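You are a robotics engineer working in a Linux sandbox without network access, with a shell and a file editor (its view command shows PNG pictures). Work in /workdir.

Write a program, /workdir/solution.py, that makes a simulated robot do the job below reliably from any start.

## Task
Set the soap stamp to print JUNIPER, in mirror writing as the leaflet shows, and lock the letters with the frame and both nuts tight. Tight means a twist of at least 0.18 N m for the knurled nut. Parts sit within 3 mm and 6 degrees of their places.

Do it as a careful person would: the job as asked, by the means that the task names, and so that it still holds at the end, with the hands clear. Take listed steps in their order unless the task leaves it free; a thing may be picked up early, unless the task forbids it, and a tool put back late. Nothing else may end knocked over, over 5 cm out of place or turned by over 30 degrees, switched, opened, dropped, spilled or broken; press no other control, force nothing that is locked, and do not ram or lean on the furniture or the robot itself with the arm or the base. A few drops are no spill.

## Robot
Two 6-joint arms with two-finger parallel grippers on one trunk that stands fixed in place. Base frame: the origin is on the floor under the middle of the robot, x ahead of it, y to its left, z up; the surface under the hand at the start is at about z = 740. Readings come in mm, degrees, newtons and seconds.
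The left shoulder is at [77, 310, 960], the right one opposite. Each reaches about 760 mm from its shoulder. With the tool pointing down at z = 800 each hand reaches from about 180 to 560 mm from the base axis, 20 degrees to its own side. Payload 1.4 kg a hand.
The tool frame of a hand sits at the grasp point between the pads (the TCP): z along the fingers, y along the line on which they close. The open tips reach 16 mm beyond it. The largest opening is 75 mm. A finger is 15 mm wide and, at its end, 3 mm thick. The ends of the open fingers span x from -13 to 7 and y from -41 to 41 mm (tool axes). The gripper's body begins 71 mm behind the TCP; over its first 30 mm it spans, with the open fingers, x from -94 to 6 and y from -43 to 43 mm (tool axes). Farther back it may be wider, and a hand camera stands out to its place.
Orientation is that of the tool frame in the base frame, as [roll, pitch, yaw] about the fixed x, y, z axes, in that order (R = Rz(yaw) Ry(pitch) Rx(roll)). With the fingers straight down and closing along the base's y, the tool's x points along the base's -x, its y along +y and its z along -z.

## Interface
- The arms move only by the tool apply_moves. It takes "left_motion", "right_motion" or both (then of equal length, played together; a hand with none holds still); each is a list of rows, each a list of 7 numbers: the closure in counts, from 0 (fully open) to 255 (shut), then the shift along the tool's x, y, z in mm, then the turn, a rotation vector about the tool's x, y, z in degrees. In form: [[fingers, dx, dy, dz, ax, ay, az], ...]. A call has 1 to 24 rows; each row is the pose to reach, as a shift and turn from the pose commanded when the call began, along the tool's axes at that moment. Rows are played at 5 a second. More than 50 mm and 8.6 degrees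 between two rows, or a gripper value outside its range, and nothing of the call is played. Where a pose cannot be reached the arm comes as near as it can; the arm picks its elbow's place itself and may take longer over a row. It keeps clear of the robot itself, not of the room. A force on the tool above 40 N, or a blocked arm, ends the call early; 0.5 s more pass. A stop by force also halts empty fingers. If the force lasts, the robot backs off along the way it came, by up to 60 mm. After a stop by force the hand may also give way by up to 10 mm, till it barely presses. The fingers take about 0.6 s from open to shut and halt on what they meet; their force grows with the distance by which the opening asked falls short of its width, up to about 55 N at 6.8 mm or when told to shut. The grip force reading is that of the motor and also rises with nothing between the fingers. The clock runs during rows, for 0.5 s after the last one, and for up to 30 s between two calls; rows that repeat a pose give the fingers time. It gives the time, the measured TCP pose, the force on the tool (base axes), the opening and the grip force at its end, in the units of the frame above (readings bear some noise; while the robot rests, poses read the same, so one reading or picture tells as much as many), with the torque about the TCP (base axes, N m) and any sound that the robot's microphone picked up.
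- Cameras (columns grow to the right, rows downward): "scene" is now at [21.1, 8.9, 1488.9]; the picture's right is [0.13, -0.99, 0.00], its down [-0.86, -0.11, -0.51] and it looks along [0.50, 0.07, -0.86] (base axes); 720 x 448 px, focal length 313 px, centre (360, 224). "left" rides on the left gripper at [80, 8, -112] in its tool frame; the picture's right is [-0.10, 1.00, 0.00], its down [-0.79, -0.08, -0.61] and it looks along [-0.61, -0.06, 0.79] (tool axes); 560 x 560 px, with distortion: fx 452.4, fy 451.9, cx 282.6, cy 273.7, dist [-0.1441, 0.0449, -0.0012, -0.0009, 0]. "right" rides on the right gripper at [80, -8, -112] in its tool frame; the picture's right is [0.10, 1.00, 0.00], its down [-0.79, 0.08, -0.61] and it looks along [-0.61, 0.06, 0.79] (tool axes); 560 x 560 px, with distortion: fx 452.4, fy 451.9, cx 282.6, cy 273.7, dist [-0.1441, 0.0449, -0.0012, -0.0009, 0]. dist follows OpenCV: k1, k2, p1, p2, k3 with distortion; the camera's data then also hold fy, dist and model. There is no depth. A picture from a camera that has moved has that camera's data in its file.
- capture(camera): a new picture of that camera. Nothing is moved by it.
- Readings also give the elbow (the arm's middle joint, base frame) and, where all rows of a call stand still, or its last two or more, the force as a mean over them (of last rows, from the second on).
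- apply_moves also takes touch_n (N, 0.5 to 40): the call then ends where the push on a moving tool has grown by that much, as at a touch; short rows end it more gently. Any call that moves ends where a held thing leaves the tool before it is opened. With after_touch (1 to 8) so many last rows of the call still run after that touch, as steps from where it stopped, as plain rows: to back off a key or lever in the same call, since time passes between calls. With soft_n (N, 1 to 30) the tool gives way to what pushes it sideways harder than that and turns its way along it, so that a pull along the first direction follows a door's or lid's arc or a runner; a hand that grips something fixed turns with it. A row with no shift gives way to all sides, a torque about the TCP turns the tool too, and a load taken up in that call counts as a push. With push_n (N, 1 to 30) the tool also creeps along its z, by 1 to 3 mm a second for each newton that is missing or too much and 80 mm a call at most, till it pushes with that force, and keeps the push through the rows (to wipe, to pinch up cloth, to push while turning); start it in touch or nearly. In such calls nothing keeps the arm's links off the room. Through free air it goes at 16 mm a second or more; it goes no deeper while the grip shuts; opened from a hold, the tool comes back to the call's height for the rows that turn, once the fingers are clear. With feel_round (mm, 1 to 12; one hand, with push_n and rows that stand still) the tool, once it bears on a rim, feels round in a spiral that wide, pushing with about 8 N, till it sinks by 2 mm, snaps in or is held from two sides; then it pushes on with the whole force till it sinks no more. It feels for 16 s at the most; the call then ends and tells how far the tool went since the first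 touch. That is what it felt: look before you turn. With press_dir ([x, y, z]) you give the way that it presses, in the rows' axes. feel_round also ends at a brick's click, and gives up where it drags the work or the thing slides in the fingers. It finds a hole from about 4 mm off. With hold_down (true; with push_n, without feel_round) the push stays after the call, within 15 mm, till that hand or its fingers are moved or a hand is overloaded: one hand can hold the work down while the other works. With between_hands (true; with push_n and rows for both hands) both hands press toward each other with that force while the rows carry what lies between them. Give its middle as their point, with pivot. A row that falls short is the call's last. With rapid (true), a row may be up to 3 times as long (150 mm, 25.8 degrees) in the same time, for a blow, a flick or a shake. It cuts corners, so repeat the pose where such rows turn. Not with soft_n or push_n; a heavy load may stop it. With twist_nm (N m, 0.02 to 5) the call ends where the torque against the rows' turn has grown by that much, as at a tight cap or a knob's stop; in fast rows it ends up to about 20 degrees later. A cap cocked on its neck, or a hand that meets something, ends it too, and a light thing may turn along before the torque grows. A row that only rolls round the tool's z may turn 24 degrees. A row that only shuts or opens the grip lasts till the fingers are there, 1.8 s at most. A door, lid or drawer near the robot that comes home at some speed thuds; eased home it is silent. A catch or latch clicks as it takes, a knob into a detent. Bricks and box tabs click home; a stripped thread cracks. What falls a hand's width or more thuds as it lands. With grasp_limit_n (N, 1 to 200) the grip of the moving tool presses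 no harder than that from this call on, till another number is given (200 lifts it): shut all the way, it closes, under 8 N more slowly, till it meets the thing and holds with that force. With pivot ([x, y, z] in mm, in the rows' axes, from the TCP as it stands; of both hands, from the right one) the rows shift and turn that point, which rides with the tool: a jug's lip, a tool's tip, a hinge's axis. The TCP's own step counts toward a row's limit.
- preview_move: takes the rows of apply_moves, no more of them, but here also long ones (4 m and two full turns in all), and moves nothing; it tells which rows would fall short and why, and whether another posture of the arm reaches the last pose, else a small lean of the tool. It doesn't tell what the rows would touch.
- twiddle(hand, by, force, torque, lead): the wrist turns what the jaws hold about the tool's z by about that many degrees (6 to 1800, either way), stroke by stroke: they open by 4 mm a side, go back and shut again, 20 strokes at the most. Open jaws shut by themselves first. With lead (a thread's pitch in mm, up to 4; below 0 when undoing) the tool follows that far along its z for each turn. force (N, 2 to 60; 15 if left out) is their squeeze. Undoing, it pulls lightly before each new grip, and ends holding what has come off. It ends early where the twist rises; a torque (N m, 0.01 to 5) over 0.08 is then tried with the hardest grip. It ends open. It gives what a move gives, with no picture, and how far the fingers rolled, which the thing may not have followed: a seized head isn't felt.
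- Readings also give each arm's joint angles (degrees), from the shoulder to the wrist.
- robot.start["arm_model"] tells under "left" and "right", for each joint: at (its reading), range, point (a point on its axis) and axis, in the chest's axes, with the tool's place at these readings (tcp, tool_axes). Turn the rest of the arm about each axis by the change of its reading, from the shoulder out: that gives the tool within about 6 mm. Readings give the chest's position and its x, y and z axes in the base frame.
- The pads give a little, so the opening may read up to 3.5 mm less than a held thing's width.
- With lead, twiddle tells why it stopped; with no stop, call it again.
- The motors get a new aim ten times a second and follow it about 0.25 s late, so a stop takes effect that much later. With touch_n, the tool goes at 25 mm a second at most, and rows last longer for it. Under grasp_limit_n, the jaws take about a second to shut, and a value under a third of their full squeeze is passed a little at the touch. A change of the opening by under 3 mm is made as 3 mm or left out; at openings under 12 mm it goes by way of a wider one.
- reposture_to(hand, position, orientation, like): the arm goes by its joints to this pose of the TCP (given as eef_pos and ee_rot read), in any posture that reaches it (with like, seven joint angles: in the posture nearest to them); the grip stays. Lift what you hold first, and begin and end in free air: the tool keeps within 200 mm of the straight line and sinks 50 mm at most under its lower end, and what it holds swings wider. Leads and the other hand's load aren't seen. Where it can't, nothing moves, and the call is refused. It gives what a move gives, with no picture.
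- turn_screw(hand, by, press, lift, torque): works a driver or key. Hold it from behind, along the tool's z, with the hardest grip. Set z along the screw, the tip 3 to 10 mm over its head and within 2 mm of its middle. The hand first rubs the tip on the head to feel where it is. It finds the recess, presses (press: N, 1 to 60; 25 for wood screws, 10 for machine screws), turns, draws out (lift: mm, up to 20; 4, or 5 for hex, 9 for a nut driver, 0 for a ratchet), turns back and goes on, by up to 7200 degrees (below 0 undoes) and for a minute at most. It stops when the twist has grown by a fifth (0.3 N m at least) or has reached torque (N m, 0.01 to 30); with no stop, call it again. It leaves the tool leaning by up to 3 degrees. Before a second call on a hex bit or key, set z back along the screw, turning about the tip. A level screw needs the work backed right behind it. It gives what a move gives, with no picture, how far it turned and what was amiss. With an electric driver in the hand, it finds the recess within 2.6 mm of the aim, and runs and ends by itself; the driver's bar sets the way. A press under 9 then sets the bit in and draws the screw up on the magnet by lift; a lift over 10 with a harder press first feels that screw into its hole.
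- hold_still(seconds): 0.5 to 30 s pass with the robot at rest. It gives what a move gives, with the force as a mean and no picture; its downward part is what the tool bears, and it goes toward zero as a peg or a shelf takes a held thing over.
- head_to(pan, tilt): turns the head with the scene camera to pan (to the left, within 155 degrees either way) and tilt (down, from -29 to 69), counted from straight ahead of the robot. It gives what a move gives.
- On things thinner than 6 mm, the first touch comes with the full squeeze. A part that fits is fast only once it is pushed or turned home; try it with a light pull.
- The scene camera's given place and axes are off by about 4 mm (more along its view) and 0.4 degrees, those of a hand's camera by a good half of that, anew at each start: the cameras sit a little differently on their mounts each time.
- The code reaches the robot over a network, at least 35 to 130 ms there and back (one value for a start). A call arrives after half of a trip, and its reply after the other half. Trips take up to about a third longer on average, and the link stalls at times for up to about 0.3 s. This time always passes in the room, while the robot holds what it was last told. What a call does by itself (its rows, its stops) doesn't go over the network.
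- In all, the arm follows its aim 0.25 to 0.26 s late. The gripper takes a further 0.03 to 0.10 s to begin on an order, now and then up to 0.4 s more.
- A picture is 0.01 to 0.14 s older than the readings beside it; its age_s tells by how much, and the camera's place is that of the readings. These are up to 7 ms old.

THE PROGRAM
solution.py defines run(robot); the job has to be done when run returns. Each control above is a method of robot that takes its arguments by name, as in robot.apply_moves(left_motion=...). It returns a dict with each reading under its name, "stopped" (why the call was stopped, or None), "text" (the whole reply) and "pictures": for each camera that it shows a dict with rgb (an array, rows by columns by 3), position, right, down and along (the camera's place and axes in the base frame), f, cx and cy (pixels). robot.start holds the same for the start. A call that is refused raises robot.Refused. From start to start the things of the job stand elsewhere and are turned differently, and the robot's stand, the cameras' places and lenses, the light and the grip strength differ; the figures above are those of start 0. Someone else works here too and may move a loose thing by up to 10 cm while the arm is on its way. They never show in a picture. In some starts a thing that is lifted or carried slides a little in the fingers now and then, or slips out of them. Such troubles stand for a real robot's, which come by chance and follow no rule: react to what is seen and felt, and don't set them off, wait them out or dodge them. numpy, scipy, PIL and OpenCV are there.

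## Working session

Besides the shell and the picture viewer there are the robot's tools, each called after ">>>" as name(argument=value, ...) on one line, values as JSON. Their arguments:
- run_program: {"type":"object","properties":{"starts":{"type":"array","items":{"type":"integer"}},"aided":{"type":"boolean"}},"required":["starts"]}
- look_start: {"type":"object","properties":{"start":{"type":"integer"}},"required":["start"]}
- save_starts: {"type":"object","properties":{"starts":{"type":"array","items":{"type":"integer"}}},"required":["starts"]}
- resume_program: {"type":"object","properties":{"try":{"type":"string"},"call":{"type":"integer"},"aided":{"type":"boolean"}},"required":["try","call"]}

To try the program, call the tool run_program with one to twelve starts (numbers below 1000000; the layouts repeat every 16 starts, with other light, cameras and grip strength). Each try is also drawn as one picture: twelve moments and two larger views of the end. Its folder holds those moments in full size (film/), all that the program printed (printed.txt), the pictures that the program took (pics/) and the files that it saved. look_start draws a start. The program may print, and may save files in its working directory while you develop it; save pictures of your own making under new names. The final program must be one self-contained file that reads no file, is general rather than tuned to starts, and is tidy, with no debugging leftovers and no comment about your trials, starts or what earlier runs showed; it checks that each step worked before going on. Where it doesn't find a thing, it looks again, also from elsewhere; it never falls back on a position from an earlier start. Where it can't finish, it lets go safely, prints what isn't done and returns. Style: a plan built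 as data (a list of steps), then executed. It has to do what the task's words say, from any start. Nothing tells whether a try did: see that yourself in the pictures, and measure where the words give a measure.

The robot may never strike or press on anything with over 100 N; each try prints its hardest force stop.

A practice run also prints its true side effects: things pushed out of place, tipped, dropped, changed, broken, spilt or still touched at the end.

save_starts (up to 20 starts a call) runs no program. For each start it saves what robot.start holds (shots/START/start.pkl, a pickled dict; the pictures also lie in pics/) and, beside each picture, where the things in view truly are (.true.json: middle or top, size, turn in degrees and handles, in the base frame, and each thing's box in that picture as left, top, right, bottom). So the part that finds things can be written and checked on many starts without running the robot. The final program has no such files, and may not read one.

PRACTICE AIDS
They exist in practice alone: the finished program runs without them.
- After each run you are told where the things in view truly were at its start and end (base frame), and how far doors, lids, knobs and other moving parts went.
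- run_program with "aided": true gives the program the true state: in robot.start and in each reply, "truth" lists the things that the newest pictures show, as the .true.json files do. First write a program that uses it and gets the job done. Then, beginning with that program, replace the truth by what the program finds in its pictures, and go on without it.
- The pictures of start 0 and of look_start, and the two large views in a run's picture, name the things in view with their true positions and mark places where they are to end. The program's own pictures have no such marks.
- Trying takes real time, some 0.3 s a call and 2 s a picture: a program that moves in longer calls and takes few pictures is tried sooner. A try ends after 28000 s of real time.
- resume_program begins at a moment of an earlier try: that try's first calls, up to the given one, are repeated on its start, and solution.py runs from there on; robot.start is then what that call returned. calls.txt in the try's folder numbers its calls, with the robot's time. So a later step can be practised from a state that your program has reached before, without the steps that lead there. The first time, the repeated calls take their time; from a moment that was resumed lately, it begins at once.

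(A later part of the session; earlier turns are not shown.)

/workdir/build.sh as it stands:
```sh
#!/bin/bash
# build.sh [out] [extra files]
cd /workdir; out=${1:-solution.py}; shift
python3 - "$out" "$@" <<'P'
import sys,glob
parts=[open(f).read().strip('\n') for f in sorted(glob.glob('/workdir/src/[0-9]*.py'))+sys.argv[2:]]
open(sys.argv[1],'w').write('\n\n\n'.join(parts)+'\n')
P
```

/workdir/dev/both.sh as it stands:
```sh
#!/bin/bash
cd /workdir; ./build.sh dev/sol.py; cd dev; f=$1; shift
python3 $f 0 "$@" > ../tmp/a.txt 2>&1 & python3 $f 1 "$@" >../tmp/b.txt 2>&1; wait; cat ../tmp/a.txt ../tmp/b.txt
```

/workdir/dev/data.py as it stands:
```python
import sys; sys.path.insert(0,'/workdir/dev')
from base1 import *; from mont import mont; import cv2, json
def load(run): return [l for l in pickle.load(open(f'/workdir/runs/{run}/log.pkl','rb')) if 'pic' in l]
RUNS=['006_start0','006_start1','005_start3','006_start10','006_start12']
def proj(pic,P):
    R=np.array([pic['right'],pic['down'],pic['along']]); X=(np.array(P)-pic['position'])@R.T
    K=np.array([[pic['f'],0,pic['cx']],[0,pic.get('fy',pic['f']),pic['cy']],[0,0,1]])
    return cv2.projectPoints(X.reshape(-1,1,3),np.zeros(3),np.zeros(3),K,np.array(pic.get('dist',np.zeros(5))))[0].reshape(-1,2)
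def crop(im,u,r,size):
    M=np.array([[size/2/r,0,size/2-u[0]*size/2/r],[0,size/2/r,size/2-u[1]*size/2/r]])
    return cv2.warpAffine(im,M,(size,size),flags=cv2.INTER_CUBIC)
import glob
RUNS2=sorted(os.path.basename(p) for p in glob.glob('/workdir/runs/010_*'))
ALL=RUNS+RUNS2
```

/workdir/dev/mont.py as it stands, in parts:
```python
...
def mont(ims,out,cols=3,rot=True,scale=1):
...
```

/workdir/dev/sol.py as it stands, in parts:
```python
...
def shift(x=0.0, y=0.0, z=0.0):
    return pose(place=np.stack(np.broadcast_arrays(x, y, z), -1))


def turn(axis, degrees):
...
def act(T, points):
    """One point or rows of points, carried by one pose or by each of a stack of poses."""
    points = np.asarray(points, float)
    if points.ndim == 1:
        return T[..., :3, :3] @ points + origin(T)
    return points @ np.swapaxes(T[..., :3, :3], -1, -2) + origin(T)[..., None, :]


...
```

```bash
cd /workdir && cat src/50_world.py src/60_motion.py dev/t_vis.py dev/x_prec.py
```

```text
# ------------------------------------------------------------------------------------------------------- world

def sphere(step):
    """Rotations that turn each of many directions of a part upward."""
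    return np.array([turn('y', tilt) @ turn('z', spin) for tilt in np.arange(0, 181, step)
                     for spin in np.linspace(0, 180, max(1, round(180 / step * math.sin(math.radians(tilt)))), False)])


HEADINGS = turn('z', np.arange(0, 360, 12))
RESTING = {LETTER: np.r_[pairs(HEADINGS[:15], [np.eye(4), DOWN]), pairs(HEADINGS, [turn('y', 90), turn('x', 101)])],
           NUT: np.r_[turn('y', [0, 180]), HEADINGS @ turn('y', 90)]}
ANY_WAY = {LETTER: pairs(HEADINGS, np.r_[sphere(22.5), pairs(turn('y', [16, 28]), HEADINGS[:15])]), NUT: inv(np.r_[sphere(15), sphere(15) @ turn('z', 180)])}


@dataclass(eq=False)
class Thing:
    """A letter block, a nut or the frame, as last seen."""
    shape: Shape
    pose: np.ndarray
    score: float = 0
    evidence: np.ndarray = field(default_factory=lambda: np.zeros((len(ALPHABET), 2)))
    mounted: np.ndarray = None

    @property
    def centre(self):
        return act(self.pose, self.shape.middle)

    def moved_to(self, T):
        """Takes the new pose, of its look-alikes the one that is nearest to the old."""
        twins = T @ turn('z', np.arange(0, 360, 2 if self.shape is NUT else 180))
        self.pose = twins[np.argmax((twins[:, :3, :3] * self.pose[:3, :3]).sum((1, 2)))]


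def convincing(shape, match):
    colours = match.colours
    if shape is LETTER:
        return match.edges > .42 and colours['brass'] > .2 and match.score > 90 * match.shown
    if shape is NUT:
        return match.edges > .35 and colours['grey'] > .4 and match.score > 70 * match.shown
    return match.edges > .45 and colours['blue'] > .6


class World:
    """What is known of the table, and the means to find things in a picture."""

    def __init__(self):
        self.calibration = Calibration()
        self.things = []

    @property
    def board(self):
        return self.calibration.landmark(BOARD)

    @property
    def holder(self):
        return self.calibration.landmark(HOLDER)

    def all(self, shape):
        return [thing for thing in self.things if thing.shape is shape]

    def in_work_area(self, points):
        local = act(inv(self.board), points)
        return (abs(local[..., 0]) < 330) & (local[..., 1] > -112) & (local[..., 1] < 162)

    def levels_under(self, point):
        """The heights of the surfaces on which a thing about here can rest."""
        def over(T, half, margin):
            return (abs(act(inv(T), point)[:2]) < np.add(half, margin)).all()

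        levels = [0.] * (not over(self.board, BOARD_HALF, 0)) + [BOARD_TOP] * int(over(self.board, BOARD_HALF, 6))
        return TABLE_Z + np.array(levels + [POCKET_FLOOR, HOLDER_TOP] * int(over(self.holder, (85, 28), 4)))

    def unhidden(self, view, things):
        free = view.free
        for thing in things:
            free = view.covered(free, act(thing.pose, thing.shape.corners()))
        return free

    def find_large(self, view, shape, colour, level):
        """The board, the holder or the frame, by a patch of its colour."""
        patch = view.colours[colour] * view.free - view.colours['brass'] > .4
        count, labels, stats, centres = cv2.connectedComponentsWithStats(patch.astype(np.uint8), connectivity=4)
        spot = shape.paints[colour][:, :3].mean(0)
        least = {BOARD: 15000, HOLDER: 150, FRAME: 1000}[shape]
        matches = []
        for label in range(1, count):
            place = view.on_level(centres[label], level + spot[2])
            area = stats[label, cv2.CC_STAT_AREA] * (norm(place - origin(view.pose)) / view.focal) ** 2
            if least < area < 20 * least and norm(place[:2]) < 900 and (shape is BOARD or self.in_work_area(place)):
                guesses = shift(*place) @ turn('z', np.arange(-180, 180 if shape is HOLDER else 0, 3)) @ shift(*-spot)
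                for seen in search(view, view.free, shape, inv(view.pose) @ guesses, 35, 2):
                    T = self.lowered(view, shape, view.pose @ seen, level)
                    matches.append(refine(view, view.free, shape, T, [10, 10, 1, .1, .1, 5]))
        return max((m for m in matches if m.edges > .3 and m.colours[colour] > .5), key=lambda m: m.score, default=None)

    @staticmethod
    def lowered(view, shape, T, level):
        """The pose T, slid along the line of sight till the part's underside is at that level."""
        centre = act(T, shape.middle)
        height = centre[2] - act(T, shape.corners())[:, 2].min()
        return shift(*view.on_level(view.project(centre), level + height) - centre) @ T

    def fits(self, view, free, shape, centre, reach, attitudes, spreads):
        """Refined poses from the few most promising of these attitudes."""
        guesses, starts = shift(*centre) @ attitudes @ shift(*-shape.middle), []
        for T in view.pose @ search(view, free, shape, inv(view.pose) @ guesses, reach, 30):
            if len(starts) < 4 and not any(alike(shape, T, other, 4, 15) for other in starts):
                starts.append(T)
        return [refine(view, free, shape, self.lowered(view, shape, T, level), spreads)
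                for T in starts for level in self.levels_under(act(T, shape.middle))]

    def sight(self, view, free, shape, centre, reach):
        """The likeliest pose of a small part that is seen about where `centre` is."""
        def best(matches):
            leaders = sorted(matches, key=lambda m: -m.score)[:3]
            for match in leaders if shape is LETTER else []:
                match.score += 25 * read_letter(view, free, match.pose).max()
            return max(leaders, key=lambda m: m.score)

        flat = best(self.fits(view, free, shape, centre, reach, RESTING[shape], [5, 5, .6, .4, .4, 8]))
        from_edge = (abs(act(inv(self.board) @ flat.pose, shape.middle)[:2]) - BOARD_HALF).max()
        if flat.score < 40 or flat.edges > .7 and abs(from_edge) > 15:
            return flat
        leaning = best(self.fits(view, free, shape, centre, reach, ANY_WAY[shape], [5, 5, 3, 8, 8, 10]))
        return leaning if leaning.score > flat.score + 12 else flat

    def interest(self, view, shape):
        """A map of the picture that is high where such a part may be."""
        if shape is LETTER:
            return view.colours['brass']
        off_board = view.covered(np.ones_like(view.free), act(self.board, BOARD.corners()[1::2]), 1)
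        grey = view.colours['grey']
        edges = np.hypot(*view.grain) - np.hypot(*(blur(image, 10) for image in view.grain))
        return grey * np.maximum(1 - off_board, 2 * np.maximum(edges, 0))

    def detect(self, view, shape, known):
        """All parts of that shape in the picture, other than the known things."""
        found = []
        free = view.covered(self.unhidden(view, known), act(self.holder, HOLDER.corners()) * (shape is NUT))
        corners = act(self.board, grid([-330, 330], [-112, 162], [0, 12]))
        left = self.interest(view, shape) * (1 - view.covered(np.ones_like(free), corners))
        for _ in range(12 if shape is LETTER else 5):
            scale = view.focal / (view.pose[2, 3] - TABLE_Z)
            heat = blur(left * cv2.erode(free, np.ones((5, 5), np.uint8)), 6 * scale)
            pixel = np.array(cv2.minMaxLoc(heat)[3], float)
            if heat.max() < (.3 if shape is LETTER else .25):
                break
            centre = view.on_level(pixel, TABLE_Z + 16)
            match = self.sight(view, free, shape, centre, 9 if shape is LETTER else 14)
            centre = act(match.pose, shape.middle)
            if convincing(shape, match) and self.in_work_area(centre):
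                found.append(match)
                free = view.covered(free, act(match.pose, shape.corners()))
            left = cv2.circle(left, tuple(pixel.astype(int)), round(11 * scale), 0, -1)
        return found


def alike(shape, A, B, mm, degrees):
    """Whether two poses of a part look the same to within these bounds."""
    agree = (A[:3, :3] * B[:3, :3]).sum(0)
    return (norm(act(A, shape.middle) - act(B, shape.middle)) < mm
            and min(agree[2], 1 if shape is NUT else abs(agree[0])) > math.cos(math.radians(degrees)))


def finger_points(width, side):
    return [[(x, side * (width / 2 + y), z) for z, x0, x1, thickness in sections for x in (x0, x1) for y in (0, thickness)]
            for sections in itertools.pairwise(FINGER)]


def hide_gripper(view, tool, width):
    for points in finger_points(width, 1) + finger_points(width, -1):
        view.free = view.covered(view.free, act(tool, points), 3)
    view.free = view.covered(view.free, act(tool, grid([-94, 6], [-width / 2 - 34, width / 2 + 34], [-57, -80])), 3)
    view.free[round(view.project(act(tool, (6, 0, -70)))[1]):] = 0
# ------------------------------------------------------------------------------------------------------ motion

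class Setback(Exception):
    """A step went wrong in a way that a fresh look and another attempt may mend."""


JOINT_LAG = np.array([.24, .88, .5, .6, .5, .42])
PARKED = np.array([-35., 5, 100, 70, 90, -20])
FULL_WIDTH = 75.0


class Arm:
    """One arm. Friction keeps each joint short of its aim, so every aim is set ahead by that lag."""

    def __init__(self, robot, side, calibration):
        self.robot, self.side, self.calibration = robot, side, calibration
        self.q, self.closure = PARKED, 0.0
        self.read(robot.start)
        self.aim = self.q

    def read(self, reply):
        rotation = Rotation.from_euler('xyz', reply[f'{self.side}_ee_rot'], degrees=True).as_matrix()
        q = joint_angles(self.side, pose(rotation, reply[f'{self.side}_eef_pos']))
        if np.isnan(q).any():
            q = np.delete(reply[f'{self.side}_joint angles'], 2)
        self.calibration.travelled(self.side, q - self.q)
        self.q, self.reply = q, reply
        self.width, self.force = reply[f'{self.side}_width'], np.array(reply[f'{self.side}_wrist_force'])

    @property
    def tool(self):
        return self.calibration.arm_pose(self.side, self.q)

    def angles(self, T):
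        return self.calibration.angles(self.side, T)

    def reposture(self, q):
        T = tool_pose(self.side, q)
        orientation = Rotation.from_matrix(T[:3, :3]).as_euler('xyz', degrees=True)
        self.read(self.robot.reposture_to(hand=self.side, position=origin(T).tolist(), orientation=orientation.tolist(),
                                          like=np.insert(q, 2, 0).tolist()))
        self.aim = q

    def send(self, aims, **options):
        """Plays joint aims, one a row, with more rows between those that lie too far apart."""
        path = [self.aim]
        for aim in aims:
            step = untwist(inv(tool_pose(self.side, path[-1])) @ tool_pose(self.side, aim))
            count = 1 + int(max(norm(step[:3]) / 35, norm(step[3:]) / 7, abs(aim - path[-1]).max() / 7))
            path += list(np.linspace(path[-1], aim, count + 1)[1:])
        for first in range(1, len(path), 24):
            part, back = path[first:first + 24], inv(tool_pose(self.side, self.aim))
            rows = [[self.closure] + untwist(back @ tool_pose(self.side, aim)).tolist() for aim in part]
            self.read(self.robot.apply_moves(**{f'{self.side}_motion': rows}, **options))
            self.aim = part[-1]

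    def follow(self, path, **options):
        """Moves through joint angles, one set a row."""
        lead, aims = np.clip((self.aim - self.q) / JOINT_LAG, -1, 1), []
        for before, q in itertools.pairwise([self.q] + list(path)):
            lead = np.clip(lead + (q - before) / .05, -1, 1)
            aims.append(q + lead * JOINT_LAG)
        self.send(aims, **options)

    def line(self, start, end, step):
        change = untwist(inv(start) @ end)
        count = 1 + int(max(norm(change[:3]) / step, norm(change[3:]) / 6))
        return [self.angles(start @ twist(change * k / count)) for k in range(1, count + 1)]
import os; os.environ['OPENBLAS_NUM_THREADS']='1'
from data import load,ALL,mont,crop,E
import sol; from sol import *
import pickle,time,sys
cv2.setNumThreads(1)
np.set_printoptions(suppress=True,precision=2,linewidth=170)
def draw(v,items,u=None,r=40,size=200):
    if u is None: im=v.rgb[...,::-1].copy(); f=lambda p:p
    else: im=crop(v.rgb[...,::-1],u,r,size); f=lambda p:(p-u)*size/2/r+size/2
    for sh,T in items:
        P=sh.outline(origin(inv(T)@v.pose)[None])[0]
        for a,b in zip(f(v.project(act(T,P[:,:3]-P[:,3:]*.25))),f(v.project(act(T,P[:,:3]+P[:,3:]*.25)))):
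            cv2.line(im,tuple((a*16).clip(-1e5,1e5).astype(int)),tuple((b*16).clip(-1e5,1e5).astype(int)),(0,255,0),1,cv2.LINE_AA,4)
    return im
def stated(h,v): return joint_angles(h,v.pose@inv(CAMERA_MOUNT[h]))
def replay(r):
    L=load(r); w=World(); c=w.calibration; v=View(L[0]['pic']); out=[]
    m=w.find_large(v,BOARD,'wood',TABLE_Z); c.set_landmark(BOARD,m.pose); out.append(m)
    m=w.find_large(v,HOLDER,'red',TABLE_Z); c.set_landmark(HOLDER,m.pose); out.append(m)
    T=v.pose
    out+=[c.see_landmark(v,v.free,'scene',T,s) for s in(BOARD,HOLDER)]
    m=w.find_large(v,FRAME,'blue',TABLE_Z+RAIL_TOP); out.append(m); w.things=[Thing(FRAME,m.pose)]
    yield w,L[0],v,out
    last={}
    for l in L[1:]:
        if l['tag'] in('park','shut'): continue
        h=l['cam']; v=View(l['pic']); q=stated(h,v); wd=l['rep'][h+'_width']; c.travelled(h,q-last.get(h,0)); last[h]=q; v.q=q
        if wd>70 and l['tag']=='survey': c.see_fingers(v,h,75)
        v.pose=c.camera_pose(h,q); hide_gripper(v,c.arm_pose(h,q),wd); v.before=v.pose
        out=[c.see_landmark(v,w.unhidden(v,w.things),h,q,s) for s in(BOARD,HOLDER)]
        yield w,l,v,out
if __name__=='__main__':
  for r in ALL[int(sys.argv[1])::2]:
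    t=time.time(); S=[];D=[]
    for w,l,v,out in replay(r):
        if l['cam']=='scene':
            tr={t['name']:t for t in [t for k in load(r)[:4] for t in k['truth']+k.get('truth0',[])]}
            s0=f"{r} "+' '.join(f"{m.edges:.2f}{(origin(m.pose)-tr[n]['centre'])[:2].round()}" for m,n in zip(out,['type board','type holder']*2+['locking frame']))
        else:
            S+=[f"{l['tag'][:8]}:{'BH'[i]}{m.edges:.2f}/{m.shown:.2f}" for i,m in enumerate(out) if m.shown>.2 and m.edges<(.6,.45)[i]]
            if l['tag']!='survey': D.append(untwist(CAMERA_MOUNT[l['cam']]@inv(v.before)@v.pose@inv(CAMERA_MOUNT[l['cam']])))
    print(s0,'\n  ',(origin(w.holder)-origin(w.board)-tr['type holder']['centre']+np.array(tr['type board']['centre']))[:2],np.sqrt(np.mean(np.square(D),0)),np.abs(D).max(),S,round(time.time()-t))
import pickle
def run(robot):
    c=Calibration(); a=Arm(robot,'left',c); a.reposture(PARKED); log=[]
    rng=np.random.default_rng(0)
    for p,yaw,pit in [((520,60,850),90,-30),((420,200,850),20,0),((480,120,860),-60,10)]:
        T=shift(*p)@turn('z',yaw)@turn('y',-pit)@DOWN
        a.follow(np.linspace(a.q,a.angles(shift(z=30)@T),20)[1:])
        for name,up,step,hold in [('a',20,5,0),('b',20,2,0),('c',8,1.2,0),('d',20,5,3)]:
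            for k in range(6):
                G=shift(*rng.normal(0,1,3))@T
                a.follow(a.line(a.tool,shift(z=up)@G,10)); u=origin(a.tool)-origin(G)-[0,0,up]; lu=a.aim-a.q
                P=a.line(a.tool,G,step); a.follow(P+P[-1:]*hold)
                log.append((p,name,origin(a.tool)-origin(G),a.aim-a.q,a.q-P[-1],u,lu))
        for k in range(10):
            G=shift(*rng.normal(0,1.5,2),0)@a.tool; q=a.angles(G)
            a.follow([q]); log.append((p,'small',origin(a.tool)-origin(G),a.aim-a.q,a.q-q,0*u,lu))
        for k in range(10):
            G=shift(*rng.normal(0,1.5,2),0)@a.tool; q=a.angles(G); aim=q+np.clip((q-a.q)/.05,-1,1)*JOINT_LAG; A=tool_pose('left',aim)
            # approach the aim by pure translation from inside the dead band
            D=rng.normal(0,1,(300,3)); D=unit(D)*3; Q=joint_angles('left',pose(place=D)@A); d=D[np.argmin(np.maximum((Q-aim)*np.sign(q-a.q),0).max(1))]
            a.send([joint_angles('left',shift(*d*f)@A) for f in(1,0,1,0,1,.5,0)]); log.append((p,'dith',origin(a.tool)-origin(G),a.aim-a.q,a.q-q,0*u,lu))
    pickle.dump(log,open('log.pkl','wb'))
```

View /workdir/start0/pics/000_scene.png

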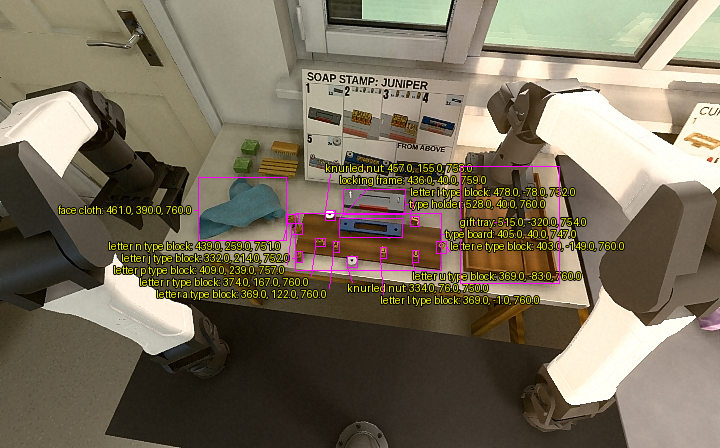

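```bash
cd /workdir && ls runs runs/010_start* | head -80; cat dev/data.py dev/mont.py dev/t_det.py dev/t_close.py dev/r_det.py; python3 - <<'P'
import json
for t in json.load(open('/workdir/shots/11/pics/000_scene.true.json')): print(t)
P
```

```text
runs:
002_start0
004_start0
004_start5
004_start7
005_start0
005_start1
005_start10
005_start12
005_start13
005_start3
006_start0
006_start1
006_start10
006_start12
007_start1
008_start0
009_start9
010_start11
010_start13
010_start14
010_start15
010_start2
010_start25
010_start28
010_start4
010_start5
010_start6
010_start7
010_start8
011_start0
011_start7

runs/010_start11:
calls.txt
film
film.png
log.pkl
pics
printed.txt
solution.py

runs/010_start13:
calls.txt
film
film.png
log.pkl
pics
printed.txt
solution.py

runs/010_start14:
calls.txt
film
film.png
log.pkl
pics
printed.txt
solution.py

runs/010_start15:
calls.txt
film
film.png
log.pkl
pics
printed.txt
solution.py

runs/010_start2:
calls.txt
film
film.png
log.pkl
pics
printed.txt
solution.py

runs/010_start25:
calls.txt
import sys; sys.path.insert(0,'/workdir/dev')
from base1 import *; from mont import mont; import cv2, json
def load(run): return [l for l in pickle.load(open(f'/workdir/runs/{run}/log.pkl','rb')) if 'pic' in l]
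RUNS=['006_start0','006_start1','005_start3','006_start10','006_start12']
def proj(pic,P):
    R=np.array([pic['right'],pic['down'],pic['along']]); X=(np.array(P)-pic['position'])@R.T
    K=np.array([[pic['f'],0,pic['cx']],[0,pic.get('fy',pic['f']),pic['cy']],[0,0,1]])
    return cv2.projectPoints(X.reshape(-1,1,3),np.zeros(3),np.zeros(3),K,np.array(pic.get('dist',np.zeros(5))))[0].reshape(-1,2)
def crop(im,u,r,size):
    M=np.array([[size/2/r,0,size/2-u[0]*size/2/r],[0,size/2/r,size/2-u[1]*size/2/r]])
    return cv2.warpAffine(im,M,(size,size),flags=cv2.INTER_CUBIC)
import glob
RUNS2=sorted(os.path.basename(p) for p in glob.glob('/workdir/runs/010_*'))
ALL=RUNS+RUNS2
import sys,cv2,numpy as np
def mont(ims,out,cols=3,rot=True,scale=1):
    ims=[cv2.imread(i) if isinstance(i,str) else i for i in ims]
    ims=[(i[::-1,::-1] if rot else i) for i in ims]
    h=max(i.shape[0] for i in ims); w=max(i.shape[1] for i in ims)
    ims=[np.pad(i,((0,h-i.shape[0]),(0,w-i.shape[1]),(0,0))) for i in ims]
    while len(ims)%cols: ims.append(ims[0]*0)
    m=np.vstack([np.hstack(ims[k:k+cols]) for k in range(0,len(ims),cols)])
    if scale!=1: m=cv2.resize(m,None,fx=scale,fy=scale,interpolation=cv2.INTER_CUBIC if scale>1 else cv2.INTER_AREA)
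    cv2.imwrite(out,m)
if __name__=='__main__':
    mont(sys.argv[3:],'tmp/m.png',int(sys.argv[1]),True,float(sys.argv[2]))
from t_vis import *
res=[];bad=[]
for r in ALL[int(sys.argv[1])::2]:
    t0=time.time()
    for w,l,v,out in replay(r):
        if l['tag']!='survey': 
            continue
        tr=[t for t in l['truth'] if 'letter' in t['name'] or 'nut' in t['name']]
        b=[t for k in load(r)[:4] for t in k['truth']+k.get('truth0',[]) if t['name']=='locking frame'][0]
        b=shift(*b['centre'][:2],740)@turn('z',b['yaw'])@shift(0,-31,0); M=w.board@inv(b)
        known=list(w.things); 
        for sh,key in((LETTER,'letter'),(NUT,'nut')):
            t1=time.time(); F=w.detect(v,sh,known); dt=time.time()-t1; known+=[Thing(sh,m.pose) for m in F]; used=set()
            for t in tr:
                if key not in t['name']: continue
                c=act(M,t['centre']); vis=v.shows(c+grid([-12,12],[-12,12],[-8,8])).mean()
                d=[norm(act(m.pose,sh.middle)-c) for m in F]
                if d and min(d)<14:
                    m=F[np.argmin(d)]; used.add(np.argmin(d)); ok=abs(tilt_of(m.pose)-t['tilt'])<12; idn=None;mg=0
                    if sh is LETTER:
                        ev=read_letter(v,v.free,m.pose).max(1); idn=ALPHABET[ev.argmax()]==t['name'][7].upper(); mg=ev.max()-np.sort(ev)[-2]
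                    res.append(dict(r=r,k=key,vis=vis,found=True,ok=ok,m=m,d=act(m.pose,[0,0,12.5 if sh is LETTER else 10])-c,idn=idn,mg=mg,tilt=t['tilt'],dt=dt))
                    if not ok and m.shown>.9: bad.append(cv2.putText(draw(v,[(sh,m.pose)],v.project(c)),f"{r[9:]} T{t['tilt']}/{tilt_of(m.pose):.0f} e{m.edges:.2f}",(0,12),0,.45,(255,0,0)))
                else:
                    res.append(dict(r=r,k=key,vis=vis,found=False))
                    if vis==1:
                        m=w.sight(v,v.free,sh,c,8)
                        bad.append(cv2.putText(draw(v,[(sh,m.pose)],v.project(c)),f"{r[9:]} miss e{m.edges:.2f} s{m.score:.0f} "+' '.join(f'{x:.1f}' for x in m.colours.values()),(0,12),0,.4,(0,0,255)))
            for i,m in enumerate(F):
                if i not in used:
                    res.append(dict(r=r,k=key,false=True,m=m))
                    if m.shown>.9: bad.append(cv2.putText(draw(v,[(sh,m.pose)],v.project(origin(m.pose))),f"{r[9:]} FALSE e{m.edges:.2f} s{m.score:.0f}",(0,12),0,.45,(255,0,255)))
    print(r,round(time.time()-t0),end=' ')
pickle.dump((res,bad),open(f'../tmp/det{sys.argv[1]}.pkl','wb'))
from t_vis import *
res=[];bad=[];rng=np.random.default_rng(0)
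for r in ALL[int(sys.argv[1])::2]:
    b=[t for k in load(r)[:4] for t in k['truth']+k.get('truth0',[]) if t['name']=='locking frame'][0]
    b=shift(*b['centre'][:2],740)@turn('z',b['yaw'])@shift(0,-31,0)
    for w,l,v,out in replay(r):
        key='letter' if 'letter' in l['tag'] else 'nut' if 'nut' in l['tag'] else None
        if not key: continue
        sh=LETTER if key=='letter' else NUT; M=w.board@inv(b)
        t=min([t for t in l['truth'] if t['name']==l['tag']],key=lambda t:norm(np.array(t['centre'])-l['rep'][l['cam']+'_eef_pos']),default=None)
        if t is None: continue
        c=act(M,t['centre']); vis=v.shows(c+grid([-10,10],[-10,10],[-8,8])).mean()
        if vis<.7: continue
        t1=time.time(); m=w.sight(v,v.free,sh,c+rng.normal(0,2,3),8); dt=time.time()-t1
        ok=abs(tilt_of(m.pose)-t['tilt'])<7 and (sh is NUT or t['tilt']>0 or abs((np.degrees(np.arctan2(m.pose[1,0],m.pose[0,0]))-t['yaw']+90)%180-90)<5); idn=None;mg=0
        if sh is LETTER:
            ev=read_letter(v,v.free,m.pose).max(1); idn=ALPHABET[ev.argmax()]==t['name'][7].upper(); mg=ev.max()-np.sort(ev)[-2]
        d=act(m.pose,[0,0,12.5 if sh is LETTER else 10])-c; ok&=abs(d[2])<3
        res.append(dict(r=r,k=key,vis=1,found=convincing(sh,m),ok=ok,m=m,d=d,idn=idn,mg=mg,tilt=t['tilt'],dt=dt))
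        if not ok or not convincing(sh,m) or (idn==False and (t['tilt']<40 or mg>.15)): bad.append(cv2.putText(draw(v,[(sh,m.pose)],v.project(c),55),f"{r[9:]} T{t['tilt']}/{tilt_of(m.pose):.0f} e{m.edges:.2f} s{m.score:.0f} z{d[2]:.0f} {str(idn)[0]}",(0,12),0,.4,(255,0,0)))
pickle.dump((res,bad),open(f'../tmp/det{sys.argv[1]}.pkl','wb'))
from t_vis import *
A=[pickle.load(open(f'../tmp/det{i}.pkl','rb')) for i in(0,1)]; res=A[0][0]+A[1][0]; bad=A[0][1]+A[1][1]
for k in('letter','nut'):
    R=[x for x in res if x['k']==k and x.get('vis')==1]; F=[x for x in R if x['found']]; G=[x for x in F if x['ok']]
    print(k,len(R),len(F),len(G),'false',sum(x['k']==k and 'false' in x and x['m'].shown>.9 for x in res),'dt',np.mean([x['dt'] for x in F]))
    print(np.percentile(np.abs([x['d'] for x in G]),[50,90,99],axis=0).ravel(),np.percentile([[x['m'].edges,x['m'].score,*x['m'].colours.values()] for x in G],[1,10,50],axis=0).ravel())
    if k=='letter': print('id',np.mean([x['idn'] for x in G if x['tilt']<40]),np.percentile([x['mg'] for x in G if x['tilt']<40],[5,20,50]),np.sort([x['mg'] for x in F if not x['idn']])[-12:],[(x['idn'],round(float(x['mg']),2)) for x in G if x['tilt']>40][:20])
print(len(bad)); mont(bad[::len(bad)//41+1],'../tmp/m.png',8,False)
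time_s
things
```

```bash
cd /workdir && time dev/both.sh t_det.py && cd dev && python3 r_det.py; python3 - <<'P'
import json
for t in json.load(open('/workdir/shots/11/pics/000_scene.true.json'))['things']: print(t)
P
ls /workdir/tmp /workdir/pics
```

```text
006_start0 33 005_start3 25 006_start12 32 010_start13 18 010_start15 21 010_start25 17 010_start4 22 010_start6 22 010_start8 19 006_start1 27 006_start10 30 010_start11 18 010_start14 27 010_start2 27 010_start28 24 010_start5 21 010_start7 27 letter 391 391 387 false 0 dt 1.3861628908025638
[0.34 0.66 0.5  1.12 1.97 0.58 2.18 3.57 1.81] [  0.55 129.46   0.52   0.     0.05   0.67 165.25   0.72   0.92   0.25   0.77 203.54   0.95   0.99   0.47]
id 0.9882352941176471 [0.14 0.42 0.86] [0.05 0.06 0.06 0.08 0.09 0.09 0.1  0.1  0.11 0.11 0.11 0.23] [(True, 0.51), (False, 0.01), (True, 0.16), (True, 0.13), (True, 0.06), (True, 0.26), (True, 0.17), (False, 0.02), (True, 0.09), (False, 0.01), (False, 0.11), (False, 0.02), (False, 0.1), (False, 0.05), (False, 0.02), (True, 0.01), (False, 0.0), (False, 0.01), (False, 0.0), (True, 0.09)]
nut 75 74 73 false 0 dt 0.5547191806741663
[0.47 0.45 0.12 1.   1.74 0.35 2.03 2.48 0.77] [  0.49 107.17   0.33   0.69  -0.58   0.56 115.46   0.98   0.84  -0.25   0.8  138.53   1.     0.96  -0.02]
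6
{'name': 'type holder', 'centre': [476.0, 212.0, 760.0], 'size': [170.0, 56.0, 41.0], 'yaw': -89.0, 'tilt': 0, 'foot_top_z': [740.0, 781.0], 'box': [314, 177, 372, 207]}
{'name': 'letter j type block', 'centre': [307.0, 342.0, 760.0], 'size': [12.0, 24.0, 25.0], 'yaw': -33.0, 'tilt': 0, 'foot_top_z': [748.0, 773.0], 'box': [277, 221, 286, 232]}
{'name': 'letter u type block', 'centre': [282.0, 132.0, 752.0], 'size': [12.0, 24.0, 25.0], 'yaw': 179.0, 'tilt': 0, 'foot_top_z': [740.0, 765.0], 'box': [343, 251, 353, 259]}
{'name': 'letter n type block', 'centre': [281.0, 298.0, 752.0], 'size': [12.0, 24.0, 25.0], 'yaw': 60.0, 'tilt': 0, 'foot_top_z': [740.0, 765.0], 'box': [288, 235, 298, 244]}
{'name': 'letter i type block', 'centre': [319.0, 26.0, 760.0], 'size': [12.0, 24.0, 25.0], 'yaw': -90.0, 'tilt': 0, 'foot_top_z': [748.0, 773.0], 'box': [385, 248, 392, 258]}
{'name': 'letter p type block', 'centre': [280.0, 206.0, 752.0], 'size': [12.0, 24.0, 25.0], 'yaw': -67.0, 'tilt': 0, 'foot_top_z': [740.0, 765.0], 'box': [320, 244, 325, 254]}
{'name': 'letter e type block', 'centre': [284.0, 245.0, 752.0], 'size': [12.0, 24.0, 25.0], 'yaw': 176.0, 'tilt': 0, 'foot_top_z': [740.0, 765.0], 'box': [306, 239, 315, 248]}
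{'name': 'letter r type block', 'centre': [365.0, 314.0, 760.0], 'size': [12.0, 24.0, 25.0], 'yaw': -167.0, 'tilt': 0, 'foot_top_z': [748.0, 773.0], 'box': [294, 208, 303, 216]}
{'name': 'locking frame', 'centre': [386.0, 190.0, 759.0], 'size': [164.0, 36.0, 8.0], 'yaw': -90.0, 'tilt': 0, 'foot_top_z': [755.0, 763.0], 'box': [312, 204, 369, 230]}
{'name': 'knurled nut', 'centre': [426.0, 381.0, 750.0], 'size': [26.0, 26.0, 20.0], 'yaw': 91.0, 'tilt': 0, 'foot_top_z': [740.0, 760.0], 'box': [281, 187, 287, 195]}
{'name': 'knurled nut', 'centre': [383.0, 50.0, 758.0], 'size': [26.0, 26.0, 20.0], 'yaw': 90.0, 'tilt': 0, 'foot_top_z': [748.0, 768.0]}
{'name': 'letter a type block', 'centre': [319.0, 272.0, 760.0], 'size': [12.0, 24.0, 25.0], 'yaw': -90.0, 'tilt': 0, 'foot_top_z': [748.0, 773.0], 'box': [302, 224, 309, 234]}
{'name': 'letter l type block', 'centre': [319.0, 149.0, 760.0], 'size': [12.0, 24.0, 25.0], 'yaw': -90.0, 'tilt': 0, 'foot_top_z': [748.0, 772.0], 'box': [343, 236, 350, 246]}
{'name': 'type board', 'centre': [355.0, 190.0, 747.0], 'size': [380.0, 120.0, 15.0], 'yaw': -90.0, 'tilt': 0, 'foot_top_z': [740.0, 755.0], 'box': [269, 195, 405, 265]}
{'name': 'gift tray', 'centre': [465.0, -170.0, 754.0], 'size': [222.0, 332.0, 28.0], 'yaw': -90.0, 'tilt': 0, 'foot_top_z': [740.0, 768.0], 'box': [416, 184, 508, 293]}
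{'name': 'face cloth', 'centre': [411.0, 540.0, 760.0], 'corners': [[295.0, 637.0, 750.0], [395.0, 436.0, 747.0], [486.0, 497.0, 747.0], [479.0, 615.0, 749.0]], 'top_z': 786.0, 'own_corners': [[498.0, 575.0, 772.0], [422.0, 500.0, 742.0], [486.0, 497.0, 747.0], [295.0, 637.0, 750.0]], 'lies_open': 0.28, 'box': [190, 155, 269, 206]}
/workdir/pics:

/workdir/tmp:
a.py
a.txt
all0.png
all1.png
b.txt
calib.pkl
det0.pkl
det1.pkl
m.png
z0.png
real	3m30.083s
user	6m12.728s
sys	0m29.454s
```

```bash
cd /workdir && ls runs/002_start0/pics runs/004_start0/pics runs/007_start1/pics runs/008_start0/pics runs/009_start9/pics | head -100; cd dev; python3 - <<'P'
from data import *
L=load('010_start11'); print([(l['tag'],l['cam']) for l in L])
P
```

```text
runs/002_start0/pics:
000_left.json
000_left.png
000_right.json
000_right.png
000_scene.json
000_scene.png
002_right.json
002_right.png
004_right.json
004_right.png
006_right.json
006_right.png
009_right.json
009_right.png
011_right.json
011_right.png
013_right.json
013_right.png
015_right.json
015_right.png
018_right.json
018_right.png
020_right.json
020_right.png
022_right.json
022_right.png
025_right.json
025_right.png
027_right.json
027_right.png
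031_left.json
031_left.png
033_left.json
033_left.png
036_left.json
036_left.png
038_left.json
038_left.png
042_scene.json
042_scene.png

runs/004_start0/pics:
000_left.json
000_left.png
000_right.json
000_right.png
000_scene.json
000_scene.png

runs/007_start1/pics:
000_left.json
000_left.png
000_right.json
000_right.png
000_scene.json
000_scene.png
004_right.json
004_right.png
006_right.json
006_right.png
008_right.json
008_right.png
011_right.json
011_right.png
013_right.json
013_right.png
016_right.json
016_right.png

runs/008_start0/pics:
000_left.json
000_left.png
000_right.json
000_right.png
000_scene.json
000_scene.png
004_left.json
004_left.png
005_left.json
005_left.png
006_left.json
006_left.png
007_left.json
007_left.png
008_left.json
008_left.png
010_left.json
010_left.png
012_left.json
012_left.png
013_left.json
013_left.png
014_left.json
014_left.png
016_left.json
016_left.png
017_left.json
017_left.png
019_left.json
[('scene', 'scene'), ('survey', 'left'), ('survey', 'left'), ('survey', 'left'), ('holder', 'left'), ('holder', 'left'), ('frame', 'left'), ('holder', 'left'), ('letter j type block', 'left'), ('letter j type block', 'left'), ('letter u type block', 'left'), ('letter u type block', 'left'), ('letter n type block', 'left'), ('letter n type block', 'left'), ('letter i type block', 'left'), ('letter i type block', 'left'), ('letter p type block', 'left'), ('letter p type block', 'left'), ('letter e type block', 'left'), ('letter e type block', 'left'), ('letter r type block', 'left'), ('letter r type block', 'left'), ('knurled nut', 'left'), ('knurled nut', 'left'), ('knurled nut', 'left'), ('knurled nut', 'left'), ('letter a type block', 'left'), ('letter a type block', 'left'), ('park', 'left'), ('shut', 'left'), ('survey', 'right'), ('park', 'right'),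 ('shut', 'right')]
```

View /workdir/runs/010_start11/film.png

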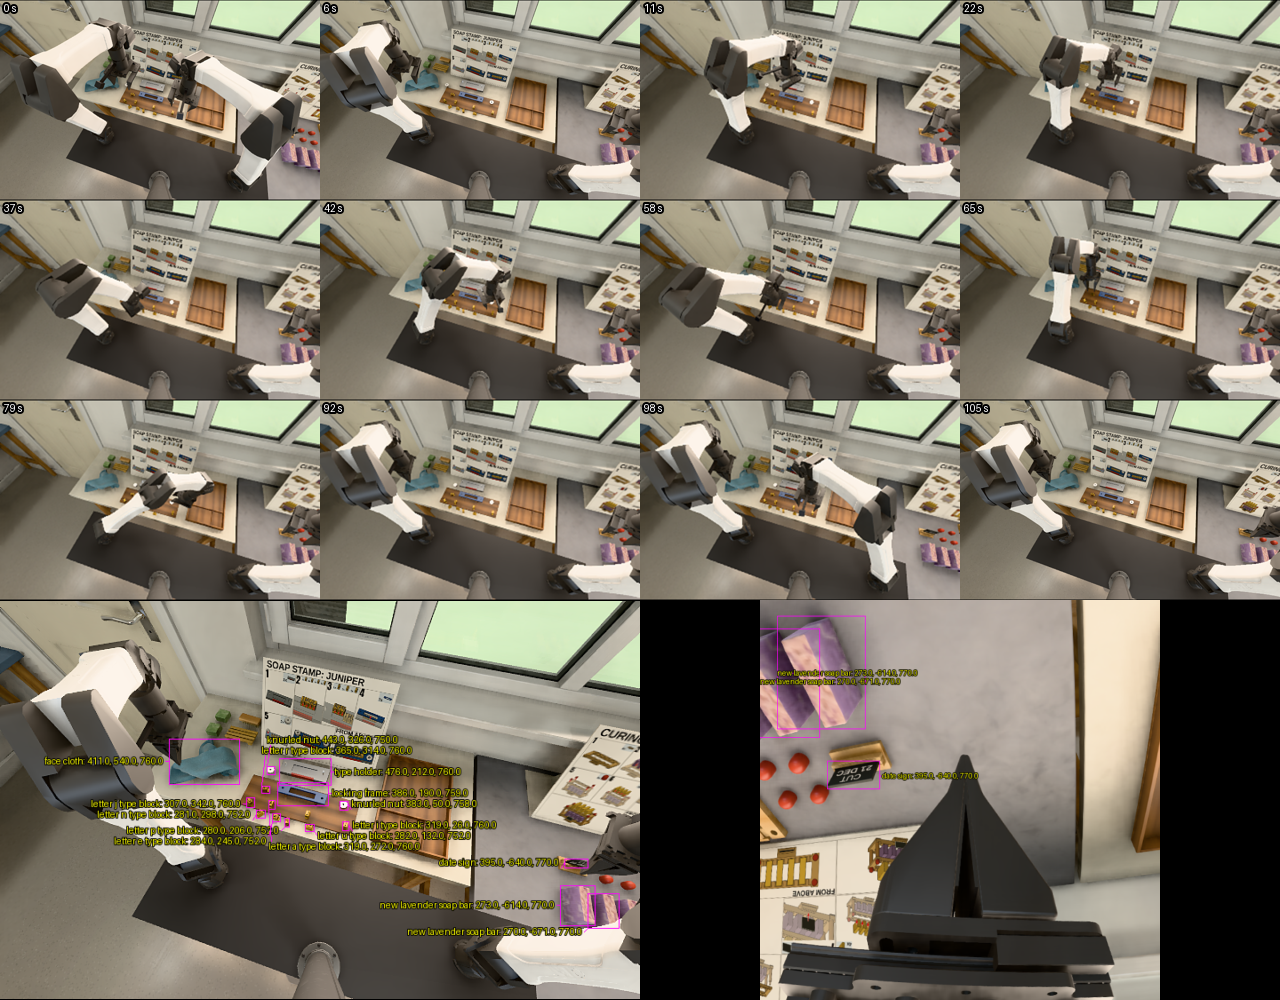

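```bash
cd /workdir/dev; python3 - <<'P'
from data import *
L=load('010_start11')
ims=[l['pic']['rgb'][...,::-1] for l in L if l['tag'] in('holder',)][:2]+[l['pic']['rgb'][...,::-1] for l in L if l['tag']=='letter p type block'][:1]
import glob
ims+=[cv2.imread(f)[::-1,::-1] for f in sorted(glob.glob('../runs/007_start1/pics/0*_right.png'))[1:4]]
mont(ims,'../tmp/m.png',3,False)
P
```

```text
(no output)
```

View /workdir/tmp/m.png

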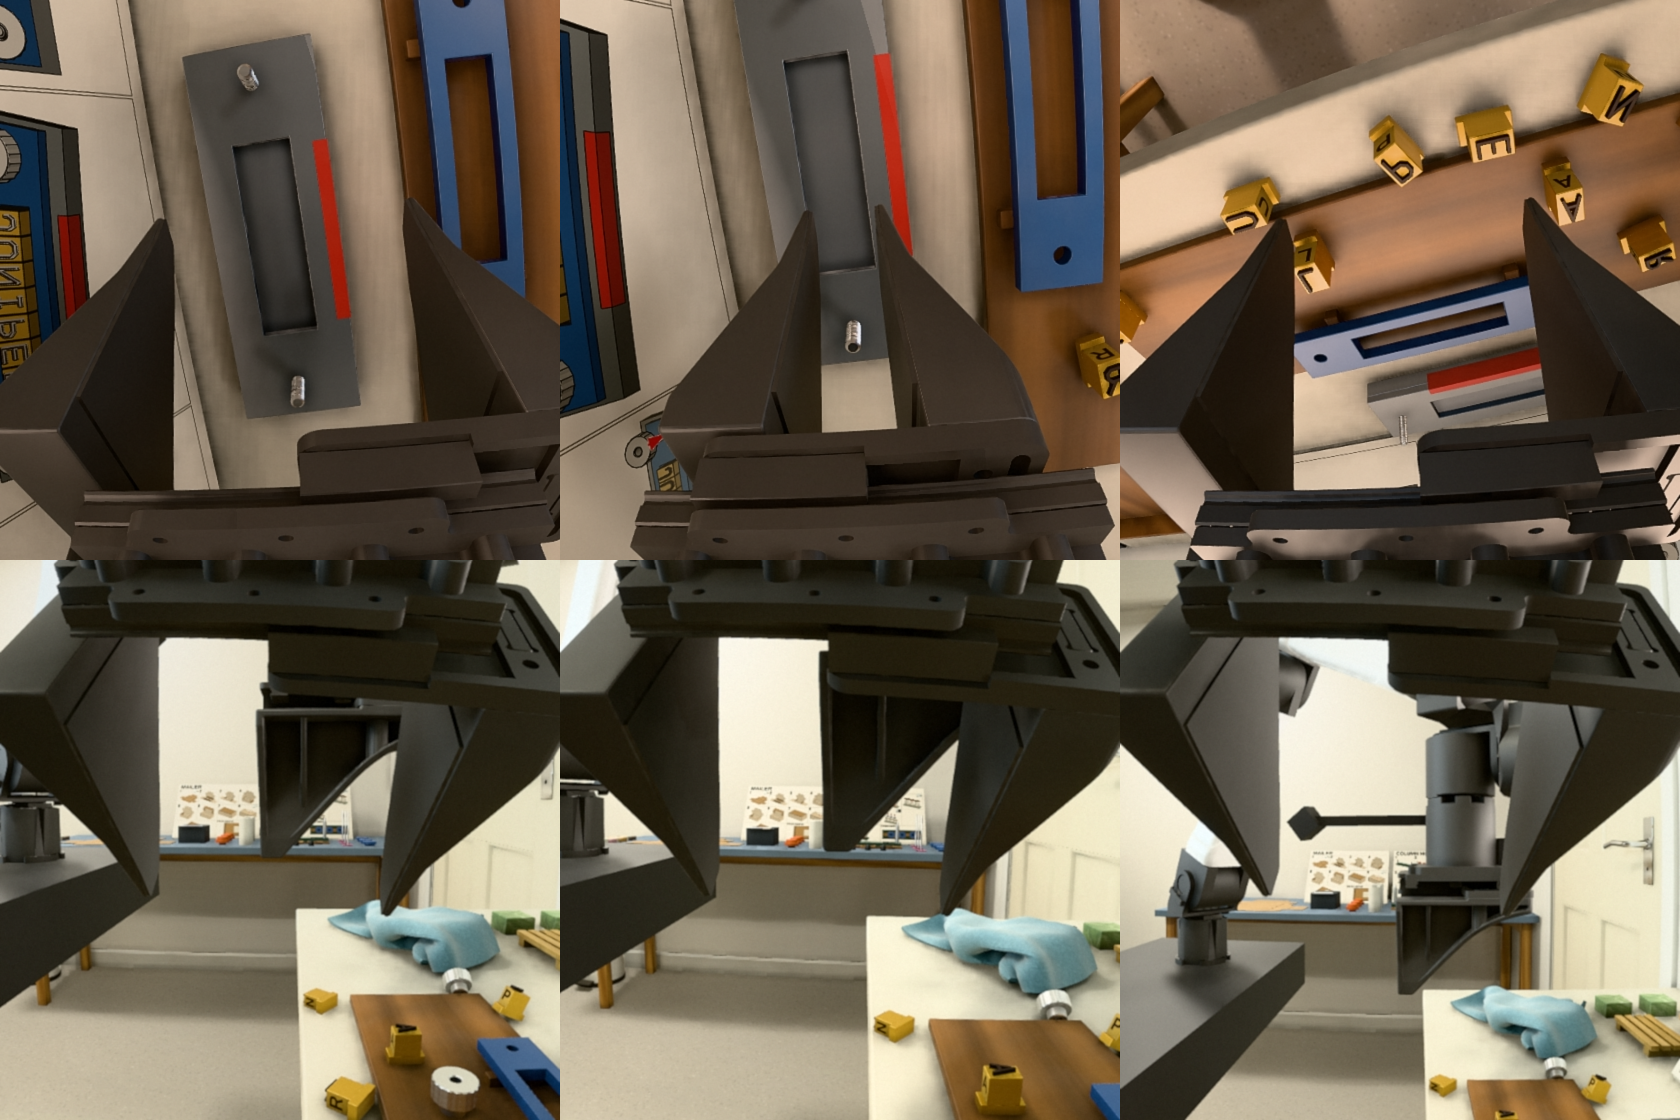

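```bash
cd /workdir/dev; cat > lay.py <<'P'
import json,glob,pickle
from data import load,ALL
import numpy as np
def layouts():
    L={k:{} for k in range(16)}
    def add(k,ts):
        for t in ts:
            n=t['name']
            if 'nut' in n or 'soap bar' in n:
                same=[m for m in L[k] if m.startswith(n)]
                if any(np.linalg.norm(np.subtract(L[k][m]['centre'],t['centre']))<12 for m in same) or ('nut' in n and len(same)==2): continue
                n+=str(len(same))
            L[k].setdefault(n,t)
    for f in sorted(glob.glob('/workdir/shots/*/pics/*.true.json')): add(int(f.split('/')[3])%16,json.load(open(f))['things'])
    for r in ALL:
        for l in load(r): add(int(r.split('start')[1])%16,l['truth']+l.get('truth0',[]))
    return L
if __name__=='__main__':
    L=layouts(); pickle.dump(L,open('../tmp/lay.pkl','wb'))
    from sol import *
    for k,d in L.items():
        b=d['type board']; B=inv(shift(*b['centre'][:2],740)@turn('z',b['yaw']))
        f=lambda p:tuple(int(x) for x in act(B,p)[:2].round())
        print(k,b['centre'][:2],b['yaw'],'H',f(d['type holder']['centre']),d['type holder']['yaw'],' '.join(f"{n[7].upper() if 'letter' in n else 'nut'}{f(t['centre'])}{'T%d'%t['tilt'] if t['tilt'] else ''}".replace(' ','') for n,t in d.items() if 'letter' in n or 'nut' in n))
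        if k%4==0 or k==9: print('     ',[(n,f(t['centre']),t.get('size'),max(f(c)[0] for c in t['corners']) if 'corners' in t else '') for n,t in d.items() if 'centre' in t and not any(s in n for s in('letter','nut','type','frame')) and abs(np.array(f(t['centre']))).max()<420])
P
python3 lay.py
```

```text
0 [405.0, 40.0] -90.0 H (0, 123) -90.0 J(-174,-73) U(123,-36) N(-219,34)T101 I(118,73) P(-199,4)T29 E(189,-2) R(-127,-31) nut(-115,52) nut(-36,-71) L(41,-36) A(-82,-36)
      [('gift tray', (360, 110), [222.0, 332.0, 28.0], ''), ('face cloth', (-350, 56), None, -246), ('guest soap', (-415, 201), [44.0, 44.0, 25.0], ''), ('slatted soap dish', (-303, 207), [112.0, 56.0, 18.0], ''), ('leaflet', (-6, 274), [420.0, 193.0, 265.0], '')]
1 [455.0, 40.0] -90.0 H (-6, 126) -90.0 J(-33,75) U(177,25) N(-181,-89)T90 I(126,-12) P(-153,73)T24 E(82,-36) R(-45,-79)T90 nut(-200,43)T61 nut(-29,-21) A(-82,-36) L(41,-36)
2 [398.0, 26.0] -92.0 H (-54, 121) -88.0 J(-10,-42) U(180,57) N(-221,40) I(-115,-86)T90 P(-176,-17) E(145,-52) R(-41,-36) nut(-140,27) nut(123,-9) A(-82,-37) L(41,-37)
3 [455.0, 140.0] -90.0 H (-21, 119) -93.0 J(4,-8) U(137,-32) N(-142,13) I(182,-56) P(-53,-74) E(221,27)T101 R(-164,-30) nut(-236,23)T180 nut(97,-41) L(41,-36) A(-82,-36)
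4 [405.0, 140.0] -90.0 H (-73, 125) -96.0 J(-33,-71) U(205,-17)T90 N(-204,-22) I(158,84)T90 P(-129,-32) E(110,49) R(-125,17) nut(118,-71) nut(154,23) A(-82,-36) L(41,-36)
      [('face cloth', (-350, 56), None, -246), ('leaflet', (0, 273), [420.0, 193.0, 265.0], ''), ('slatted soap dish', (-303, 207), [112.0, 56.0, 18.0], ''), ('gift tray', (360, 110), [222.0, 332.0, 28.0], '')]
5 [305.0, 40.0] -90.0 H (-41, 112) 90.0 J(72,-8) U(132,19) N(-67,-72) I(217,12)T90 P(-186,-53) E(207,-41)T90 R(-5,-30) nut(-151,8) nut(204,71) A(-82,-36) L(41,-36)
6 [405.0, 140.0] -90.0 H (0, 123) -90.0 J(-127,-38) U(97,-68) N(-188,46) I(19,-68) P(-203,6)T26 E(152,-22) R(17,72) nut(-135,46) nut(-40,-54) A(-82,-36) L(41,-36)
7 [405.0, -10.0] -90.0 H (31, 121) -91.0 J(-115,83)T90 U(189,75)T22 N(-180,7) I(-5,-71) P(-205,-50)T90 E(-4,-14) R(157,12) nut(-135,-11) nut(205,7) L(41,-36) A(-82,-36)
8 [343.0, 20.0] -89.0 H (-19, 120) -88.0 J(-207,-59)T90 U(119,0) N(-220,43) I(124,-43) P(-113,-25) E(-35,-20) R(-198,88) nut(-141,28) nut(140,42) A(-83,-36) L(40,-36)
      [('face cloth', (-369, 74), None, -265), ('gift tray', (342, 116), [222.0, 332.0, 28.0], ''), ('slatted soap dish', (-319, 225), [112.0, 56.0, 18.0], ''), ('leaflet', (-3, 285), [420.0, 193.0, 265.0], ''), ('nail brush', (-315, 302), [34.0, 86.0, 27.0], '')]
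9 [505.0, 40.0] -90.0 H (-22, 130) -88.0 J(-60,-73) U(128,74)T20 N(-234,9) I(172,-53) P(-164,-36) E(-178,58) R(17,-81)T90 nut(-40,-20) nut(125,-98)T180 L(41,-36) A(-82,-36)
      [('face cloth', (-350, 56), None, -246), ('gift tray', (360, 110), [222.0, 332.0, 28.0], ''), ('slatted soap dish', (-303, 207), [112.0, 56.0, 18.0], ''), ('leaflet', (0, 273), [420.0, 193.0, 265.0], ''), ('guest soap', (-415, 201), [44.0, 44.0, 25.0], '')]
10 [305.0, 40.0] -90.0 H (87, 125) 86.0 J(-132,-20) U(153,-46) N(-201,-21) I(178,3) P(-217,31)T90 E(-164,75) R(179,58) nut(113,39) nut(205,-60) A(-82,-36) L(41,-36)
11 [355.0, 190.0] -90.0 H (-22, 121) -89.0 J(-152,-48) U(58,-73) N(-108,-74) I(164,-36) P(-16,-75) E(-55,-71) R(-124,10) nut(-191,71) nut(140,28) A(-82,-36) L(41,-36)
12 [305.0, 40.0] -90.0 H (26, 119) 85.0 J(-204,-22)T21 U(95,-73) N(158,6) I(156,73) P(-126,-76)T90 E(82,-36) R(-37,-93)T101 nut(-102,74)T90 nut(201,56) L(41,-36) A(-82,-36)
      [('face cloth', (-350, 56), None, -246), ('gift tray', (360, 110), [222.0, 332.0, 28.0], ''), ('guest soap', (-415, 201), [44.0, 44.0, 25.0], ''), ('slatted soap dish', (-303, 207), [112.0, 56.0, 18.0], ''), ('leaflet', (0, 273), [420.0, 193.0, 265.0], ''), ('nail brush', (-300, 284), [34.0, 86.0, 27.0], '')]
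13 [455.0, 90.0] -90.0 H (-29, 124) -95.0 J(-218,-42)T90 U(152,79)T90 N(-141,-77)T90 I(184,44) P(-181,28) E(102,-85)T90 R(-191,-73) nut(-136,48) nut(140,28) L(41,-36) A(-82,-36)
14 [405.0, -10.0] -90.0 H (-37, 108) -88.0 J(-104,-75) U(108,-73) N(-7,-74) I(183,2) P(-131,-16) E(145,-77)T90 R(-177,-59) nut(-194,71) nut(167,45) L(41,-36) A(-82,-36)
15 [357.0, 199.0] -90.0 H (-21, 109) -91.0 J(-120,12) U(209,-16)T90 N(0,-30) I(154,15) P(-151,-59) E(94,-13) R(-214,2)T90 nut(-175,108)T180 nut(96,-76) A(-82,-36) L(41,-36)
```

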